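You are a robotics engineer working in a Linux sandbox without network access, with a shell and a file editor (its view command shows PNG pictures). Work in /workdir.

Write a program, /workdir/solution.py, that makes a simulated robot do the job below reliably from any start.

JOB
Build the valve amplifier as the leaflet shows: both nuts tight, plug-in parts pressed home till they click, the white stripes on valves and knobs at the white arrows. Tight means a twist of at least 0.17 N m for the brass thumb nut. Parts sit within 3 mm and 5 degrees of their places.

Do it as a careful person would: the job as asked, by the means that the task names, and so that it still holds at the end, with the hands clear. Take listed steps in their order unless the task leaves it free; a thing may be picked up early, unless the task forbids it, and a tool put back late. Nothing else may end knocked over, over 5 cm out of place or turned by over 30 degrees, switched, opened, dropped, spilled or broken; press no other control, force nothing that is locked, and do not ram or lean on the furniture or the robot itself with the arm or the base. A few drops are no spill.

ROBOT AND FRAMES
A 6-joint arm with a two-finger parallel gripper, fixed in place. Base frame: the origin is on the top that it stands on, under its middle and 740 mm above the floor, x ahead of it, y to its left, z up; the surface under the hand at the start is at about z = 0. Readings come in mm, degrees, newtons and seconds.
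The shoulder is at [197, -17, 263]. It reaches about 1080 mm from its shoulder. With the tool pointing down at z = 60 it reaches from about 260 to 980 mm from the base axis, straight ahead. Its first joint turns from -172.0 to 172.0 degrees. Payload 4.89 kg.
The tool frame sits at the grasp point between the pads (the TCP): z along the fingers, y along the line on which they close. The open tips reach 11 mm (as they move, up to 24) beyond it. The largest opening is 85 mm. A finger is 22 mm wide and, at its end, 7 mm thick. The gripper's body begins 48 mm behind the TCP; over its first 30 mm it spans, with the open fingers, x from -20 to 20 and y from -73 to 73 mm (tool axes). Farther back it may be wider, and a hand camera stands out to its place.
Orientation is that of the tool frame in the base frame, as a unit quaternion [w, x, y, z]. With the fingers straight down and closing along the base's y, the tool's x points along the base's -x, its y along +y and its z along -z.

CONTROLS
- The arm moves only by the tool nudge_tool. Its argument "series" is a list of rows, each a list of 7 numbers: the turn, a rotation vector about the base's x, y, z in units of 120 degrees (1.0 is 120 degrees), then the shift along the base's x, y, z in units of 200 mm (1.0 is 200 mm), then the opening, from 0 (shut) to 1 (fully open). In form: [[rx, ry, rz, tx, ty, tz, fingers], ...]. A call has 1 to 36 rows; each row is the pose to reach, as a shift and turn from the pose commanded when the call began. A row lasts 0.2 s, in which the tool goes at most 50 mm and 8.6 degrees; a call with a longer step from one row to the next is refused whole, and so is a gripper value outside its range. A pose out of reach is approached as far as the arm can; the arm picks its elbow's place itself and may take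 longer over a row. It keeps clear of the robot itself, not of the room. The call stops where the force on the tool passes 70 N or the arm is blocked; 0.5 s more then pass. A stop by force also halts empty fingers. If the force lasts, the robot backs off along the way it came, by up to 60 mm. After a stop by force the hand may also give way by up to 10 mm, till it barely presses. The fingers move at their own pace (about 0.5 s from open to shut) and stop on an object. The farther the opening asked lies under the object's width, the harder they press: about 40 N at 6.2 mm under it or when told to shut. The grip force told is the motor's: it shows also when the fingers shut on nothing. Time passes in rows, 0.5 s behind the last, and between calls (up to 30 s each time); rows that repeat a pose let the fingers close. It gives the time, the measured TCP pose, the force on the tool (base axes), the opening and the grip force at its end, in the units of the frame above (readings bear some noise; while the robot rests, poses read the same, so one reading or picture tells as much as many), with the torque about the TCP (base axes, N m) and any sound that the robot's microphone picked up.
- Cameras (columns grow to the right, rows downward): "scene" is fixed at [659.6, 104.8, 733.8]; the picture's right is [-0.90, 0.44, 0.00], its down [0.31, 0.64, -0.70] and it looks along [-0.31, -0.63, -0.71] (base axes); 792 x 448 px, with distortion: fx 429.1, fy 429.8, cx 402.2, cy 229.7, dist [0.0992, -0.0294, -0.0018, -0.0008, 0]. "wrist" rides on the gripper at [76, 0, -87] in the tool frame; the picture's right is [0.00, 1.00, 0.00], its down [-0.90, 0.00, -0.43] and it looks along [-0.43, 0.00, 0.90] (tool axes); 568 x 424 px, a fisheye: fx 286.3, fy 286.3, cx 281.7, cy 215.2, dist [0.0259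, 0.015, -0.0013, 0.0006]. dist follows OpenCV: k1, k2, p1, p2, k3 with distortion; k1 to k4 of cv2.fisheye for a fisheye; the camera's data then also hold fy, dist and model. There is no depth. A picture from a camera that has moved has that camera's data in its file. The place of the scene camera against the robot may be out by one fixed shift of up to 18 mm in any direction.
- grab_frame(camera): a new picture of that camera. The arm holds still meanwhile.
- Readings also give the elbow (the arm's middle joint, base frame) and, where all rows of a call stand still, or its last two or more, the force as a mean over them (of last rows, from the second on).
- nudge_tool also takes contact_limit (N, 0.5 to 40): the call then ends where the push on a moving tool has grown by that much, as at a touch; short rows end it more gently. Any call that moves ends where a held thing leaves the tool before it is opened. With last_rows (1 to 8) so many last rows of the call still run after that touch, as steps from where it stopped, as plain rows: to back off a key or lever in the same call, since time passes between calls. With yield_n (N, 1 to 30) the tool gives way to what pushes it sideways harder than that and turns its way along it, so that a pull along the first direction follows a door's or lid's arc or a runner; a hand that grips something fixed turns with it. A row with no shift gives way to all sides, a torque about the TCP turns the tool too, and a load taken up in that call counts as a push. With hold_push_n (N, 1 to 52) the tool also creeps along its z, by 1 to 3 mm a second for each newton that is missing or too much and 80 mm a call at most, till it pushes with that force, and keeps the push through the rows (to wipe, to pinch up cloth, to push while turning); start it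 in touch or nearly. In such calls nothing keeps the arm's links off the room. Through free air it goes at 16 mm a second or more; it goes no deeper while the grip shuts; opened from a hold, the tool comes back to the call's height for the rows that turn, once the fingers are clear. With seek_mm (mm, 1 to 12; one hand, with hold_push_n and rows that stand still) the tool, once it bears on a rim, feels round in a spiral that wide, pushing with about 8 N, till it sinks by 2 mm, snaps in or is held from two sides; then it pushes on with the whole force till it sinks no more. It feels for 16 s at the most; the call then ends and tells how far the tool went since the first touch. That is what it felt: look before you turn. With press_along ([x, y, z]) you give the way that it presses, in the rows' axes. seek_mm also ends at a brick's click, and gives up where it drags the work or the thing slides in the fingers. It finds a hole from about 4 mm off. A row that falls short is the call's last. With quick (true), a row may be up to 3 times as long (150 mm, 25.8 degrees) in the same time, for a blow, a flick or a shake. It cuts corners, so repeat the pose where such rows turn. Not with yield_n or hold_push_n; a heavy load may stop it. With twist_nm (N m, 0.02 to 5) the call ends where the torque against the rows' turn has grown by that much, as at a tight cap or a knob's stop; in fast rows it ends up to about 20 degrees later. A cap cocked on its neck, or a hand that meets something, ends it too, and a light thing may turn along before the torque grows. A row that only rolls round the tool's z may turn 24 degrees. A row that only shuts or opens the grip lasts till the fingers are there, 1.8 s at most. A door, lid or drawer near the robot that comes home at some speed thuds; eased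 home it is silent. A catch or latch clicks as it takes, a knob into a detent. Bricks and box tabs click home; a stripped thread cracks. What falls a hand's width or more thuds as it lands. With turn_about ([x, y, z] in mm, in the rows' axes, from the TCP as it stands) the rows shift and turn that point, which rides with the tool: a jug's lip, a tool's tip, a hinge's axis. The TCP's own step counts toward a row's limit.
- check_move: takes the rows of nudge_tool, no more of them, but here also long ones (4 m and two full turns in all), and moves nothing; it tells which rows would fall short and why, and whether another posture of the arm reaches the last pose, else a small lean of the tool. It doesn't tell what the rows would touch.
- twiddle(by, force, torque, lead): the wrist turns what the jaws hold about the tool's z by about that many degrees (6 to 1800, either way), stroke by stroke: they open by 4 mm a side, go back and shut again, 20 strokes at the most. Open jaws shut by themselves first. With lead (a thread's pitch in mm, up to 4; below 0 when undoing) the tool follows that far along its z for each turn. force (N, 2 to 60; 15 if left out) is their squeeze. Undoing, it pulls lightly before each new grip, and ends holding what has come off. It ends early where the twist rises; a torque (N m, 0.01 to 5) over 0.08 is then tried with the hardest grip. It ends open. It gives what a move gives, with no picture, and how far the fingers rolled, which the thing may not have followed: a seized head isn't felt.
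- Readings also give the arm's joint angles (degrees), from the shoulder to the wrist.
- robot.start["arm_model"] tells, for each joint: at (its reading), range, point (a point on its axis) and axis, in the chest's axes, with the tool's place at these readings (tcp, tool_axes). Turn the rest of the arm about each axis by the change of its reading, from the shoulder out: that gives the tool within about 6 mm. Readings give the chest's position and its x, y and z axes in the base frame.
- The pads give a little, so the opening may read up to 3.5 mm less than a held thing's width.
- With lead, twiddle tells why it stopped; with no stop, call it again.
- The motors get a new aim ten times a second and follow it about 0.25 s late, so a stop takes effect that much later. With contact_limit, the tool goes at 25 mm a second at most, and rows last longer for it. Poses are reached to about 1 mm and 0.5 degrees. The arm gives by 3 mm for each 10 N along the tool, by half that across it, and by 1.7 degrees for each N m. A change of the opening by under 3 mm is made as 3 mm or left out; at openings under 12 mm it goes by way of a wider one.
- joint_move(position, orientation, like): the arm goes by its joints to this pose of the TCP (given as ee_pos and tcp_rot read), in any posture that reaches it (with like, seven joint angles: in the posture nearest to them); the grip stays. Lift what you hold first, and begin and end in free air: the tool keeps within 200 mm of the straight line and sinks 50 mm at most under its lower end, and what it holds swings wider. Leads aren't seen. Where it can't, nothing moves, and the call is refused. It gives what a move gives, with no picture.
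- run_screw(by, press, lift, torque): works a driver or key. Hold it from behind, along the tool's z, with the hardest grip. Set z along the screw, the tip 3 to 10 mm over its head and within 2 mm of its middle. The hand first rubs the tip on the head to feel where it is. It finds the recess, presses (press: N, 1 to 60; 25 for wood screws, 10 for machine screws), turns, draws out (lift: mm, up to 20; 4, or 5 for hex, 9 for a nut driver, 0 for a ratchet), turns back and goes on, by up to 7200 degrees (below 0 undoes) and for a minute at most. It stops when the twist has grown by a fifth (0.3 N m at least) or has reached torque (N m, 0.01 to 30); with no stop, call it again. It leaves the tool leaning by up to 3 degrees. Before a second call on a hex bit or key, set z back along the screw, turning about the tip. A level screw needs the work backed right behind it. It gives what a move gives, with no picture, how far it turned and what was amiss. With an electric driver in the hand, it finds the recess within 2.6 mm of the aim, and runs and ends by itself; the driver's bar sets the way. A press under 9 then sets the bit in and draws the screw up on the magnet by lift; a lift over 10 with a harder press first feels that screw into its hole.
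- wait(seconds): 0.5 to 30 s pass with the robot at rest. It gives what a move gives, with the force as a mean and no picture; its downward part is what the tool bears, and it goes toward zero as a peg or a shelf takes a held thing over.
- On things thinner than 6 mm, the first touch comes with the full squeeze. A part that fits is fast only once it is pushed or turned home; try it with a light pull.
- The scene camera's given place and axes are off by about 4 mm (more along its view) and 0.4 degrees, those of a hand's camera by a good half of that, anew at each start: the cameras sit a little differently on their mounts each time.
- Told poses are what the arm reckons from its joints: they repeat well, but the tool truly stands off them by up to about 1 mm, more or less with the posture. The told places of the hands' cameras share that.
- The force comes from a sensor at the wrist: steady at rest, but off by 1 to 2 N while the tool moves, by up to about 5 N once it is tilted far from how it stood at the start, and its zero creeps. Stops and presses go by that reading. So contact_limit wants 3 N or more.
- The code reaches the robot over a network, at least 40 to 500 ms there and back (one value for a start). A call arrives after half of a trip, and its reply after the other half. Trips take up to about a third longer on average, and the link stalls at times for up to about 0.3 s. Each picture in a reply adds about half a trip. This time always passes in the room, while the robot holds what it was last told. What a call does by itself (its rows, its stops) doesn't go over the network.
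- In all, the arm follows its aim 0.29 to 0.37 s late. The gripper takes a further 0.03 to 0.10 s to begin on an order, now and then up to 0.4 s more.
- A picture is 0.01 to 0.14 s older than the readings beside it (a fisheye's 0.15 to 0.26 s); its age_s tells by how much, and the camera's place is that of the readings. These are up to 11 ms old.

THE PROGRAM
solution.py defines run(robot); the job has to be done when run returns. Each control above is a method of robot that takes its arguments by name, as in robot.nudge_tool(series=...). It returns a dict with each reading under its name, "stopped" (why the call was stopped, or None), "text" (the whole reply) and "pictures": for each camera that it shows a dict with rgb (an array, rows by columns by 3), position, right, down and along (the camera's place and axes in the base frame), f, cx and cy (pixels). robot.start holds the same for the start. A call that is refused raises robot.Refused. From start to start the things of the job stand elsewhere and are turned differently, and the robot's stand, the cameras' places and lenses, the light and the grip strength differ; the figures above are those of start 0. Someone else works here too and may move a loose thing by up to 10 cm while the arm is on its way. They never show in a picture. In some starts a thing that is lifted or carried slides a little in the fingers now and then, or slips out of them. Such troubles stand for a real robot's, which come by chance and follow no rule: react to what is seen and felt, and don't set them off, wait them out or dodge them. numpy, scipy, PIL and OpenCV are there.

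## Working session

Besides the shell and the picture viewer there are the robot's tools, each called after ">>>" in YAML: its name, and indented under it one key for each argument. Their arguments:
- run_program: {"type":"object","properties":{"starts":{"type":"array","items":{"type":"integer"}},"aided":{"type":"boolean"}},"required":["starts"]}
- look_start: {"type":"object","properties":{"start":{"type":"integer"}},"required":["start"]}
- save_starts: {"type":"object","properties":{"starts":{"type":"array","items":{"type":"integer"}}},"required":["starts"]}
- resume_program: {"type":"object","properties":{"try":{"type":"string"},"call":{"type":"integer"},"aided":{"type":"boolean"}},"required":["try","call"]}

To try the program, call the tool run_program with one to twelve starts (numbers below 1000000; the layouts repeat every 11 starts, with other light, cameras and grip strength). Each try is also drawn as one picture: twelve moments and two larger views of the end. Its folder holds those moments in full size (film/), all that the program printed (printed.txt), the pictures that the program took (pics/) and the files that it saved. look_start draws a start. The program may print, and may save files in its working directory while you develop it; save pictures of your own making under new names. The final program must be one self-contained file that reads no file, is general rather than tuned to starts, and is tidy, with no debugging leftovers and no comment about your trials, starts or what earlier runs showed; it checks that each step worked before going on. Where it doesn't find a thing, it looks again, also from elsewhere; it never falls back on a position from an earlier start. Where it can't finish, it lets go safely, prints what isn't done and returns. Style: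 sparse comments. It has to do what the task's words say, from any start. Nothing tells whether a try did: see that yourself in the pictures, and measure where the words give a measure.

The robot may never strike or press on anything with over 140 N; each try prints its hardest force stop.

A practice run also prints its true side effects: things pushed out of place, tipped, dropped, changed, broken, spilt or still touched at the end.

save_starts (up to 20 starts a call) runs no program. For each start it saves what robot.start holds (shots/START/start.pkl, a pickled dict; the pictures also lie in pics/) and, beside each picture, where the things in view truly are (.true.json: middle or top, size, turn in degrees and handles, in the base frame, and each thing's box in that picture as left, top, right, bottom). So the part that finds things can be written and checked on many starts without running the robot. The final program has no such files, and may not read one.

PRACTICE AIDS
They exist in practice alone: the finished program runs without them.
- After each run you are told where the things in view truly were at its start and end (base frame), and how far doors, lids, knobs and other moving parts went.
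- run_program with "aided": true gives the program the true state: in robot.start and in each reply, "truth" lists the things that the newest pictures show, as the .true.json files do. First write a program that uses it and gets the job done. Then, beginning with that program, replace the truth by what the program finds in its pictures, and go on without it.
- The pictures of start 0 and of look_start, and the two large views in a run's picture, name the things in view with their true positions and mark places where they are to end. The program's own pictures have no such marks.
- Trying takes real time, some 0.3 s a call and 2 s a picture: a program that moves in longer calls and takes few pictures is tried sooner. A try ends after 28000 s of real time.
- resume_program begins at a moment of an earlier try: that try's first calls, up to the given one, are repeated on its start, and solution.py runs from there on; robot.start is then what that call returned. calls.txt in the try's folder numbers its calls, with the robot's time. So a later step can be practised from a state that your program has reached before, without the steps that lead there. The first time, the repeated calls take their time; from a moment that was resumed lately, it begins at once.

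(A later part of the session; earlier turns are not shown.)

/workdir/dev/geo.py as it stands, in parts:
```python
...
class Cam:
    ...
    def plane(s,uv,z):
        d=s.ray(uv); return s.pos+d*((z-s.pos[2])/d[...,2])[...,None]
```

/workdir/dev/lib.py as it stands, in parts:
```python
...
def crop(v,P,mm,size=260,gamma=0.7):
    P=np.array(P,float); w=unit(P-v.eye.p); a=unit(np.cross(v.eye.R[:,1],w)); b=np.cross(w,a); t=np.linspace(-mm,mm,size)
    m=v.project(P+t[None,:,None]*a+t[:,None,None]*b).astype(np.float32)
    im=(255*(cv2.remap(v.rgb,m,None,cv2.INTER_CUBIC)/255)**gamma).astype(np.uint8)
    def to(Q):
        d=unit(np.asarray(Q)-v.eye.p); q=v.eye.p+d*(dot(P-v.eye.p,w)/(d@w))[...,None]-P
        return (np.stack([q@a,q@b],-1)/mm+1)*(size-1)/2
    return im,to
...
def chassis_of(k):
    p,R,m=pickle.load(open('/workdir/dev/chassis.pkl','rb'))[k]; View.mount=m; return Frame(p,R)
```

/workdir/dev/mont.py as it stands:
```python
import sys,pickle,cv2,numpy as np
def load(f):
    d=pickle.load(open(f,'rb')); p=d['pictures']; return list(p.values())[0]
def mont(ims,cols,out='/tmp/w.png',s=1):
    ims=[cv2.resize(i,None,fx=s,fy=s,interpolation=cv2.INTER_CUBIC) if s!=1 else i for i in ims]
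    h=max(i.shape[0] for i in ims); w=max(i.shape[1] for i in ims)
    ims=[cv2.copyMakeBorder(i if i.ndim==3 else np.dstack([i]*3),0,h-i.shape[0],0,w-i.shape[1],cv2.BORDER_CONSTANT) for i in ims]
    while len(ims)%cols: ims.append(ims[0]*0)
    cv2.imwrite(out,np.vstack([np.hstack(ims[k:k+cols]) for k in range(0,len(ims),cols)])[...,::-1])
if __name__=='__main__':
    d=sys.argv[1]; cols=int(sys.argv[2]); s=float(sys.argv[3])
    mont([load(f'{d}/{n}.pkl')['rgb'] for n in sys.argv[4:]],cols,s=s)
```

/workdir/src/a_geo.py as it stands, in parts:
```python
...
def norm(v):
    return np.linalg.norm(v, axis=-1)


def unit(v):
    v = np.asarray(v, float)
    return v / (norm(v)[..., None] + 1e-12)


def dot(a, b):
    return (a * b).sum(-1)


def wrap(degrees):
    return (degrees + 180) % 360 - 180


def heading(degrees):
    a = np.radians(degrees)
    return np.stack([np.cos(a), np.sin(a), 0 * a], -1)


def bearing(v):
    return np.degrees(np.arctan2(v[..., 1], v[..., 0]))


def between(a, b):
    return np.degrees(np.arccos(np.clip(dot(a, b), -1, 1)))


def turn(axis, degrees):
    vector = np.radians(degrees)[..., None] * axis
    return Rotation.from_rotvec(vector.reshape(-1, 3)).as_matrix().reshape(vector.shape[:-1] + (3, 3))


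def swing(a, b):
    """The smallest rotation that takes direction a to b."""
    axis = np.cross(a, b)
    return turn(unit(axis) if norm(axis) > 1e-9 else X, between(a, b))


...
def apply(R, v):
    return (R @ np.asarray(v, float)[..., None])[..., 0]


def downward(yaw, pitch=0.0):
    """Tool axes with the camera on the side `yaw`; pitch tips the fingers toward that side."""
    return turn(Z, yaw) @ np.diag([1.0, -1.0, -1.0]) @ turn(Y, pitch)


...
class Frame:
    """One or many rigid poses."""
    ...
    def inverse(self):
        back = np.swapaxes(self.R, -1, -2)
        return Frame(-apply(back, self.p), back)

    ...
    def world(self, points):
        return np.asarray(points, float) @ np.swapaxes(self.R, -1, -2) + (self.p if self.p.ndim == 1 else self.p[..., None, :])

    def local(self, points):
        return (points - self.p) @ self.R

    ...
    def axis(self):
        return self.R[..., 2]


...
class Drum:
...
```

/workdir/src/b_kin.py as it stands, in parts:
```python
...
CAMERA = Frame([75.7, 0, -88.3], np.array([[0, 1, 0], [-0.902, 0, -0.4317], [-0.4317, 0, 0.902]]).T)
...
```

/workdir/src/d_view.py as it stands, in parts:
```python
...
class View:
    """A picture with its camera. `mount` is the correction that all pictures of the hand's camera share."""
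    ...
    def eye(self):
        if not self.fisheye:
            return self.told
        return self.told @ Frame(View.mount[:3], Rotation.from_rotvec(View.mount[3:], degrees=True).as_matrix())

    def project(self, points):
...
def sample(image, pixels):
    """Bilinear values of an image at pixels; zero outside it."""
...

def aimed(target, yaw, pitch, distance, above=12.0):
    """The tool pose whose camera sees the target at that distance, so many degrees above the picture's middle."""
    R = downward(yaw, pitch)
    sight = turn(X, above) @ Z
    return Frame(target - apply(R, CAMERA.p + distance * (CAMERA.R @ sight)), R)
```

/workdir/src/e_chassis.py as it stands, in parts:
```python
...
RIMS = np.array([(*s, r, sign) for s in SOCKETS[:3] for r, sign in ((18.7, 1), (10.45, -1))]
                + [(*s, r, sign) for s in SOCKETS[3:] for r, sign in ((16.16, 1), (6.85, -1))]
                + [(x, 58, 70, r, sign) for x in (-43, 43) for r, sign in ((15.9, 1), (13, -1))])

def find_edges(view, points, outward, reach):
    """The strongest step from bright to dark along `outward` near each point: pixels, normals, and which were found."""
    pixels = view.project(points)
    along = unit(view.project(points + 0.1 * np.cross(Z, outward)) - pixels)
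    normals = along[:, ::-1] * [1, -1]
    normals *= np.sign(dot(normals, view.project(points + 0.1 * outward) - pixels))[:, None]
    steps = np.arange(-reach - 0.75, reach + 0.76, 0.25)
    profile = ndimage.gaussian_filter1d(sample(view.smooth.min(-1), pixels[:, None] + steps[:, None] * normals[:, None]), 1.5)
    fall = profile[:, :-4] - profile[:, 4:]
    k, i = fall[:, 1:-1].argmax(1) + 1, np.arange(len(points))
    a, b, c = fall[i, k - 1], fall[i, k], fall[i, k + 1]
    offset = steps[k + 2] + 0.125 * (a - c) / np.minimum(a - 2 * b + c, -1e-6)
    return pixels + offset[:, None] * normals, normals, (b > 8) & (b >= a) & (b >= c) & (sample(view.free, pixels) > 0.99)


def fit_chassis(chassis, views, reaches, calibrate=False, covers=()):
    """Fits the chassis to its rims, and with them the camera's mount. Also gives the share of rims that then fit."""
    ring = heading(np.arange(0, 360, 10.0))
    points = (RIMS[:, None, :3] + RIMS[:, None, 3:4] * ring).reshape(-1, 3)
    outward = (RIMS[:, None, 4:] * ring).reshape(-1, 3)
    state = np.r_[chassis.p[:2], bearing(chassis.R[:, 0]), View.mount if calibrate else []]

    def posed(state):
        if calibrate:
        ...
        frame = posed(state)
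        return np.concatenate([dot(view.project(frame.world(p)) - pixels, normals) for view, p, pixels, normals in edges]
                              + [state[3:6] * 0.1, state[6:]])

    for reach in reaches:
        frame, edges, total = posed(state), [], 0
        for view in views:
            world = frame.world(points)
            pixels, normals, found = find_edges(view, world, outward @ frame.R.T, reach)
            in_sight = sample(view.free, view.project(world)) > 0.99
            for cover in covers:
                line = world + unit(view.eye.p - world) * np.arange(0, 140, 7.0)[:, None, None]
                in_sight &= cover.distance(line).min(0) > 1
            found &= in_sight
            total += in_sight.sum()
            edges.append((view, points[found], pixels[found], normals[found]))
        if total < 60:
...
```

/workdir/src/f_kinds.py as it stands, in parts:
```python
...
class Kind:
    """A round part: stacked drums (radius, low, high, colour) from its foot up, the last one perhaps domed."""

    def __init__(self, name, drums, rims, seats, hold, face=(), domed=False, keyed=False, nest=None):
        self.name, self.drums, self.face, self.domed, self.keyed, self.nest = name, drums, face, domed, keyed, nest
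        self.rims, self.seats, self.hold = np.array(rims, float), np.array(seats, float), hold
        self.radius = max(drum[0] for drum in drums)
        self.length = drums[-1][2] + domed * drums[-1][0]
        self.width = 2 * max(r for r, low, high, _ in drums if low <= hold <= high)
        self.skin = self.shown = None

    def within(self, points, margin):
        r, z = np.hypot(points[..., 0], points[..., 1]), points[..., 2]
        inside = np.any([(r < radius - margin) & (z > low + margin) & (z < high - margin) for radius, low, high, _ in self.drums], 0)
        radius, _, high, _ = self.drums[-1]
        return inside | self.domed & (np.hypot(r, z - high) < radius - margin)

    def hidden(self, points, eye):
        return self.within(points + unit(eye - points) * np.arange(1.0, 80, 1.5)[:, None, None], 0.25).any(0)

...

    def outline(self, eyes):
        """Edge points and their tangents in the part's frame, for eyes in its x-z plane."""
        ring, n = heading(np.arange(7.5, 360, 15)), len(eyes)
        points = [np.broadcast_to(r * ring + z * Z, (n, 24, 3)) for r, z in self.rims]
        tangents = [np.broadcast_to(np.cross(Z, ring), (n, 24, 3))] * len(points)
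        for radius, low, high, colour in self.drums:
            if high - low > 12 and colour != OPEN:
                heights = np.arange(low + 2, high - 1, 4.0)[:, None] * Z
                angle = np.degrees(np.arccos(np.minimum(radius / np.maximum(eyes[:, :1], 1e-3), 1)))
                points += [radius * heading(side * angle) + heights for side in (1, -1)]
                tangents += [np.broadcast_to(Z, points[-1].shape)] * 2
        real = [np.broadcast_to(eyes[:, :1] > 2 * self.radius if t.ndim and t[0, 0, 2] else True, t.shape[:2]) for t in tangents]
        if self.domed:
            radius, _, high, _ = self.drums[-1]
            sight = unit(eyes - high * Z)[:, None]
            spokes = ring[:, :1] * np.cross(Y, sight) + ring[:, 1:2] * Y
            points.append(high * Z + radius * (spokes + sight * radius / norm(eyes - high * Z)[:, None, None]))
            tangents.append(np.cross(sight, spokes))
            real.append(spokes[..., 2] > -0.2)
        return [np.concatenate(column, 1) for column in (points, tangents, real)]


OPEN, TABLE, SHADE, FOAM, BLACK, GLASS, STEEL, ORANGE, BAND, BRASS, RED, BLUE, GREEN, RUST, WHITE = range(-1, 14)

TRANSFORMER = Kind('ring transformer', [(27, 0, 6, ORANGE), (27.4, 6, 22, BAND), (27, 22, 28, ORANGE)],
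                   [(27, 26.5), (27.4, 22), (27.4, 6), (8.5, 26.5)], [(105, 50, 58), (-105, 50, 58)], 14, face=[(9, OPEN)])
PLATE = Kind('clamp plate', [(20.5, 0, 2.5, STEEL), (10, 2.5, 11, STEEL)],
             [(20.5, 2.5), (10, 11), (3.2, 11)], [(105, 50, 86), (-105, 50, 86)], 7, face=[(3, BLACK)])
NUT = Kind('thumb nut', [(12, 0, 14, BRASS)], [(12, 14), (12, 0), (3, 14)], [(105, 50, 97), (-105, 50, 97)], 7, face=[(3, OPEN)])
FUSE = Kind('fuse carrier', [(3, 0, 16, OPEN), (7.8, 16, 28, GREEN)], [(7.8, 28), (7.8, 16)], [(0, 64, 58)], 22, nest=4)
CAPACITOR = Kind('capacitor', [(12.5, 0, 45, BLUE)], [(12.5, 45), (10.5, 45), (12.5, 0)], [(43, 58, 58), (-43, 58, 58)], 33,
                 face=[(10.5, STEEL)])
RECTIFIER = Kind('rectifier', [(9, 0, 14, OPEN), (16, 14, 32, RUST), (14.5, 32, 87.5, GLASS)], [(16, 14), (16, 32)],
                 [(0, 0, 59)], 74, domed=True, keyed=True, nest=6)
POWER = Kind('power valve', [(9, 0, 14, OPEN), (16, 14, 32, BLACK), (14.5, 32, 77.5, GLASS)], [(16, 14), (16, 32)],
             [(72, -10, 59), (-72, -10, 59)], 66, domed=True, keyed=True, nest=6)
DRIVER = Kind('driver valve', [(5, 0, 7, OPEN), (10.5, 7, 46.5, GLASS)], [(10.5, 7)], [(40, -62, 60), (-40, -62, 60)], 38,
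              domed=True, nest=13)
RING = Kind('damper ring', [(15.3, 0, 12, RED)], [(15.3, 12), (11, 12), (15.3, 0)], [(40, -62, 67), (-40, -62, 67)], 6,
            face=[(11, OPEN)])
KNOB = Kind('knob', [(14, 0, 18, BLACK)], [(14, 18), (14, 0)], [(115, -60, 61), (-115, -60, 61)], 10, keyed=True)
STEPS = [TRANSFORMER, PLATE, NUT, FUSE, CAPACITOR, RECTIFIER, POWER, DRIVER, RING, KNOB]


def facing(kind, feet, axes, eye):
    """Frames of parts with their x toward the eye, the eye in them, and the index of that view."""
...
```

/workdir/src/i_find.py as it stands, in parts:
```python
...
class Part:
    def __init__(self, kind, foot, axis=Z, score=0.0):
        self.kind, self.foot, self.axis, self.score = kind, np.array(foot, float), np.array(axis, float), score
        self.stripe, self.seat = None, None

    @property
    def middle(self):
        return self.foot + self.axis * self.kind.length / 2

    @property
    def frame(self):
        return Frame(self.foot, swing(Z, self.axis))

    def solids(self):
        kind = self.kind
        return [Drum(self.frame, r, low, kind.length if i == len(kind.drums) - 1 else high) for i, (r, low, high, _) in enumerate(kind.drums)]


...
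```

```bash
cd /workdir; python3 - <<'E'
import re
def sub(f,a,b,cnt=1):
    s=open(f).read(); assert a in s,(f,a); open(f,'w').write(s.replace(a,b,cnt))
# edges shared between chassis and parts
s=open('src/e_chassis.py').read()
i=s.index('def find_edges'); j=s.index('def fit_chassis')
s=s[:i]+s[j:]
s=s.replace("find_edges(view, world, outward @ frame.R.T, reach)","find_edges(view, world, np.cross(Z, outward @ frame.R.T), reach, signed=True)")
s+='''def fittings(chassis):
    drums = [(x, y, z, radius) for x, y, z, radius, sign in RIMS if sign > 0] + [(0, 64, 82, 9.5)]
    drums += [(side * x, y, z, radius) for side in (-1, 1) for x, y, z, radius in ((105, 50, 103, 3), (105, 50, 80, 8), (115, -60, 75, 5))]
    return [Drum(chassis @ Frame([x, y, 0]), radius, 0, z) for x, y, z, radius in drums]


'''
open('src/e_chassis.py','w').write(s)
s=open('src/d_view.py').read()
i=s.index('def aimed')
s=s[:i]+'''def find_edges(view, points, tangents, reach, signed=False):
    """The plainest step across each edge, if signed only from bright to dark: pixels, normals, and which were found."""
    pixels = view.project(points)
    along = unit(view.project(points + 0.1 * tangents) - pixels)
    normals = along[:, ::-1] * [-1, 1]
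    steps = np.arange(-reach - 0.75, reach + 0.76, 0.25)
    profile = np.mean([sample(view.smooth, (pixels + k * along)[:, None] + steps[:, None] * normals[:, None]) for k in (-0.7, 0.7)], 0)
    profile = ndimage.gaussian_filter1d(profile, 1.5, axis=1)
    before, after = profile[:, :-4], profile[:, 4:]
    fall = before.min(-1) - after.min(-1) if signed else norm(before - after)
    k, i = (fall * (1 - 0.5 * (steps[2:-2] / reach) ** 2 * (not signed)))[:, 1:-1].argmax(1) + 1, np.arange(len(points))
    a, b, c = fall[i, k - 1], fall[i, k], fall[i, k + 1]
    nudge = 0.125 * (a - c) / np.minimum(a - 2 * b + c, -1e-6)
    found = (b > (8 if signed else 5)) & (np.abs(nudge) < 0.4) & (sample(view.free, pixels) > 0.99)
    return pixels + (steps[k + 2] + nudge)[:, None] * normals, normals, found


def aimed(target, yaw, pitch, distance):
    """Tool poses from which the camera sees the target at that distance, above the fingers."""
    R = downward(yaw, pitch)
    return Frame(target - apply(R, CAMERA.p + np.multiply.outer(distance, CAMERA.R @ turn(X, 6.0) @ Z)), R)


'''
open('src/d_view.py','w').write(s)

s=open('src/f_kinds.py').read()
s=s.replace('''    """A round part: stacked drums (radius, low, high, colour) from its foot up, the last one perhaps domed."""

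    def __init__(self, name, drums, rims, seats, hold, face=(), domed=False, keyed=False, nest=None):
        self.name, self.drums, self.face, self.domed, self.keyed, self.nest = name, drums, face, domed, keyed, nest
        self.rims, self.seats, self.hold = np.array(rims, float), np.array(seats, float), hold
        self.radius = max(drum[0] for drum in drums)
        self.length = drums[-1][2] + domed * drums[-1][0]
        self.width = 2 * max(r for r, low, high, _ in drums if low <= hold <= high)
''','''    """A round part, measured from its foot up.

    drums: (radius, low, high, colour), the last one perhaps domed. rims, stripe: circles (radius, height) that show as
    edges, and that the white stripe crosses. seats: places of the foot on the chassis. mouth: how far above its seat it
    first meets the chassis. tips: height of the fingertips on it. nest: height of the foot in the foam.
    """

    def __init__(self, name, drums, rims, seats, mouth, tips, face=(), domed=False, stripe=(), nest=None, clicks=False):
        self.name, self.drums, self.face, self.domed, self.stripe, self.nest = name, drums, face, domed, stripe, nest
        self.rims, self.seats, self.mouth, self.tips, self.clicks = np.array(rims, float), np.array(seats, float), mouth, tips, clicks
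        self.radius = max(drum[0] for drum in drums)
        self.length = drums[-1][2] + domed * drums[-1][0]
        self.width = 2 * max(r for r, _, high, _ in drums if high > tips)
''')
s=s.replace('''    def outline(self, eyes):
        """Edge points and their tangents in the part's frame, for eyes in its x-z plane."""
        ring, n = heading(np.arange(7.5, 360, 15)), len(eyes)
        points = [np.broadcast_to(r * ring + z * Z, (n, 24, 3)) for r, z in self.rims]
        tangents = [np.broadcast_to(np.cross(Z, ring), (n, 24, 3))] * len(points)''','''    def outline(self, eyes, count=24):
        """Edge points and their tangents in the part's frame, for eyes in its x-z plane."""
        ring = heading((np.arange(count) + 0.5) * 360 / count)
        points = [np.broadcast_to(r * ring + z * Z, (len(eyes), count, 3)) for r, z in self.rims]
        tangents = [np.broadcast_to(np.cross(Z, ring), (len(eyes), count, 3))] * len(points)''')
s=s.replace("np.arange(low + 2, high - 1, 4.0)","np.arange(low + 2, high - 1, 96 / count)")
i=s.index('TRANSFORMER = Kind'); j=s.index('STEPS =')
s=s[:i]+'''TRANSFORMER = Kind('ring transformer', [(27, 0, 6, ORANGE), (27.4, 6, 22, BAND), (27, 22, 28, ORANGE)],
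                   [(27, 26.5), (27.4, 22), (27.4, 6), (8.5, 26.5)], [(105, 50, 58), (-105, 50, 58)], 45, 6, face=[(9, OPEN)])
PLATE = Kind('clamp plate', [(20.5, 0, 2.3, STEEL), (10, 2.3, 11, STEEL)], [(20.5, 2.3), (10, 11), (3.2, 11)],
             [(105, 50, 86), (-105, 50, 86)], 17, 3.4, face=[(3, BLACK)])
NUT = Kind('thumb nut', [(12, 0, 14, BRASS)], [(12, 14), (12, 0), (3, 14)], [(105, 50, 97), (-105, 50, 97)], 6, 3, face=[(3, OPEN)])
FUSE = Kind('fuse carrier', [(3, 0, 16, OPEN), (7.8, 16, 28, GREEN)], [(7.8, 28), (7.8, 16)], [(0, 64, 65)], 17, 17, nest=4, clicks=True)
CAPACITOR = Kind('capacitor', [(12.5, 0, 45, BLUE)], [(12.5, 45), (10.5, 45), (12.5, 0)], [(43, 58, 58), (-43, 58, 58)], 12, 21,
                 face=[(10.5, STEEL)], clicks=True)
RECTIFIER = Kind('rectifier', [(9, 0, 14, OPEN), (16, 14, 32, RUST), (14.5, 32, 87.5, GLASS)], [(16, 14), (16, 32)],
                 [(0, 0, 59)], 14, 62, domed=True, stripe=[(16, 18), (16, 22), (16, 26)], nest=6, clicks=True)
POWER = Kind('power valve', [(9, 0, 14, OPEN), (16, 14, 32, BLACK), (14.5, 32, 77.5, GLASS)], [(16, 14), (16, 32)],
             [(72, -10, 59), (-72, -10, 59)], 14, 54, domed=True, stripe=RECTIFIER.stripe, nest=6, clicks=True)
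DRIVER = Kind('driver valve', [(5, 0, 7, OPEN), (10.5, 7, 46.5, GLASS)], [(10.5, 7)], [(40, -62, 60), (-40, -62, 60)], 7, 27,
              domed=True, nest=13, clicks=True)
RING = Kind('damper ring', [(15.3, 0, 12, RED)], [(15.3, 12), (11, 12), (15.3, 0)], [(40, -62, 67), (-40, -62, 67)], 50, 2,
            face=[(11, OPEN)])
KNOB = Kind('knob', [(14, 0, 18, BLACK)], [(14, 18), (14, 0)], [(115, -60, 61), (-115, -60, 61)], 14, 4.5,
            stripe=[(7, 18), (9.5, 18), (12, 18)], clicks=True)
'''+s[j:]
open('src/f_kinds.py','w').write(s)

sub('src/i_find.py','''    @property
    def frame(self):
        return Frame(self.foot, swing(Z, self.axis))
''','''    @property
    def upright(self):
        return self.axis[2] > 0.997

    @property
    def frame(self):
        """Its x points to the stripe; without one it lies in the upright plane through the axis."""
        side = self.stripe if self.stripe is not None else X if abs(self.axis[2]) > 0.997 else Z
        y = unit(np.cross(self.axis, side))
        return Frame(self.foot, np.stack([np.cross(y, self.axis), y, self.axis], -1))
''')
sub('src/i_find.py','''    def __init__(self, kind, foot, axis=Z, score=0.0):
        self.kind, self.foot, self.axis, self.score = kind, np.array(foot, float), np.array(axis, float), score
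        self.stripe, self.seat = None, None
''','''    def __init__(self, kind, foot, axis=Z, score=0.0, stripe=None):
        self.kind, self.foot, self.axis, self.score = kind, np.array(foot, float), np.array(axis, float), score
        self.stripe = stripe

    def moved(self, by):
        return Part(self.kind, by.world(self.foot), by.R @ self.axis, self.score, None if self.stripe is None else by.R @ self.stripe)
''')
E
cat > src/j_measure.py <<'E'
# ---------------------------------------------------------------- measuring a part

def trace(part, views, spreads, reaches, axes=np.eye(3)):
    """Fits a part to its edges; `spreads` tell how far it may shift along and tip about the axes. Also gives the share that fits."""
    kind, state = part.kind, np.zeros(6)
    pivot = part.foot + part.axis * min(kind.tips + 8, kind.length)

    def motion(state):
        R = Rotation.from_rotvec(axes @ (state * spreads)[3:], degrees=True).as_matrix()
        return Frame(pivot + axes @ (state * spreads)[:3] - R @ pivot, R)

    def misfit(state):
        by = motion(state)
        errors = np.concatenate([dot(view.project(by.world(p)) - pixels, normals) for view, p, pixels, normals in edges]) / scale
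        return np.r_[np.sign(errors) * np.sqrt(np.log1p(errors ** 2)), 2 * state]

    for reach in reaches:
        by, edges, total, scale = motion(state), [], 1, 0.2 + 0.15 * reach
        now = part.moved(by)
        for view in views:
            frames, eyes, _ = facing(kind, now.foot[None], now.axis[None], view.eye.p)
            points, tangents, shown = [column[0] for column in kind.outline(eyes, 48)]
            shown = shown & ~kind.hidden(points, eyes[0])
            points = frames[0].world(points[shown])
            pixels, normals, found = find_edges(view, points, tangents[shown] @ frames.R[0].T, reach)
            total += (sample(view.free, pixels) > 0.99).sum()
            edges.append((view, by.local(points[found]), pixels[found], normals[found]))
        fit = least_squares(misfit, state, max_nfev=15)
        state = fit.x
    return part.moved(motion(state)), (np.abs(fit.fun[:-6]) < 1).sum() / total


def find_stripe(part, views):
    """The direction of the white stripe, where the views show it."""
    frame, angles = part.frame, np.arange(0, 360, 1.0)
    ring, best = heading(angles) @ frame.R.T, (0.22, None)
    for view in views:
        white = np.log(view.smooth.min(-1) + 15)
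        ridges = []
        for radius, height in part.kind.stripe:
            points = np.array([frame.p + height * frame.axis + radius * (turn(frame.axis, k * 200 / radius) @ ring.T).T for k in (0, -1, 1)])
            pixels = view.project(points)
            levels = sample(white, pixels)
            ridges.append((levels[0] - levels[1:].max(0)) * (sample(view.free, pixels).min(0) > 0.99))
        if part.kind.domed:
            sight = view.eye.p - frame.p - 22 * frame.axis
            plain = ring @ unit(sight - frame.axis * (sight @ frame.axis))
            plain = np.clip((plain - 0.3) / 0.5, 0, 1) * (between(unit(sight), frame.axis) > 24)
        else:
            plain = 1.0
        strength = np.min(ridges, 0) * plain
        if strength.max() > best[0]:
            near = np.abs(wrap(angles - strength.argmax())) < 14
            level = np.mean(ridges, 0) * near
            best = (strength.max(), unit(np.maximum(level - 0.3 * level.max(), 0) @ ring))
    return best[1]


E
cat > /tmp/a.py <<'E'
exec(open('/workdir/dev/lib.py').read())
F=chassis_of(0)
def ov(run,n):
    d=pickle.load(open(f'/workdir/runs/{run}/{n}.pkl','rb')); pic=d['pictures']['wrist']; v=View(pic)
    tool=v.told@CAMERA.inverse()
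    if 'ee_pos' in d:
        w,x,y,z=d['tcp_rot']; tool=Frame(d['ee_pos'],Rotation.from_quat([x,y,z,w]).as_matrix())
    return View(pic,tool,d.get('opening',85))
V=[ov('004_start0',f'c{i}') for i in range(7)]+[ov('004_start0',f'd{i}') for i in range(6)]
F,sh=fit_chassis(F,V,(4,2,1.5),True); print(F.p,bearing(F.R[:,0]),sh,View.mount)
ims=[]
def draw(v,p,mm):
    im,to=crop(v,p.middle,mm,330); fr,e,_=facing(p.kind,p.foot[None],p.axis[None],v.eye.p); pts,_,sh=[c[0] for c in p.kind.outline(e,48)]
    for q in to(fr[0].world(pts[sh&~p.kind.hidden(pts,e[0])])): cv2.circle(im,np.int32(q*8).tolist(),8,(255,0,255),-1,cv2.LINE_AA,3)
    ims.append(im)
for ns,k,P in ((('pw','pwb','pwc'),POWER,(297,-472,0)),(('rect','rectb'),RECTIFIER,(187,-194,6)),(('drv',),DRIVER,(255,-265,13)),(('fuse0',),FUSE,(51,-439,0)),(('knob0','knob1'),KNOB,(351,-237,0)),(('pl0',),PLATE,(140,-522,0)),(('pl0',),PLATE,(112,-644,0)),(('nut1',),NUT,(429,-784,0)),(('tr0',),TRANSFORMER,(89,-858,0)),(('cap0',),CAPACITOR,(219,-876,0)),(('ring0',),RING,(493,-166,0))):
    vs=[ov('004_start0',n) for n in ns]
    for sub in [vs]+([[v] for v in vs] if len(vs)>1 else []):
        p,sh=trace(Part(k,P),sub,np.array([5,5,.01,.01,.01,.01]),(4,2,1.5)); st=find_stripe(p,sub) if k.stripe else None
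        print(k.name,len(sub),p.foot,round(sh,2),None if st is None else bearing(st))
        if sub is vs: draw(vs[0],p,k.length*.5+14+k.radius*.5)
mont(ims,4)
E
python3 /tmp/a.py
```

```text
[ 371.76 -627.61    0.  ] -176.77546021377796 0.8773337700622339 [ 1.61  1.82  1.61  0.15 -0.02 -0.03]
power valve 3 [ 296.7  -472.39    0.  ] 0.41 None
power valve 1 [ 297.24 -473.87   -0.  ] 0.54 None
power valve 1 [ 298.31 -472.14   -0.  ] 0.62 None
power valve 1 [ 295.79 -472.54   -0.  ] 0.44 None
rectifier 2 [ 186.49 -194.99    6.  ] 0.35 -1.397422534240558
rectifier 1 [ 186.48 -195.25    6.  ] 0.4 -0.43850420930063894
rectifier 1 [ 187.26 -194.77    6.  ] 0.49 None
driver valve 1 [ 255.5  -266.21   13.  ] 0.69 None
fuse carrier 1 [  50.91 -439.27    0.  ] 0.74 None
knob 2 [ 352.13 -237.33   -0.  ] 0.73 -11.232684065650433
knob 1 [ 352.05 -237.35   -0.  ] 0.78 -11.012299526850667
knob 1 [ 352.19 -237.31   -0.  ] 0.73 -11.357463309971367
clamp plate 1 [ 140.31 -524.34    0.  ] 0.47 None
clamp plate 1 [ 112.93 -645.66    0.  ] 0.19 None
thumb nut 1 [ 429.86 -785.09    0.  ] 0.3 None
ring transformer 1 [  89.57 -858.04    0.  ] 0.01 None
capacitor 1 [ 218.85 -876.69   -0.  ] 0.59 None
damper ring 1 [ 493.87 -166.16    0.  ] 0.79 None
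```

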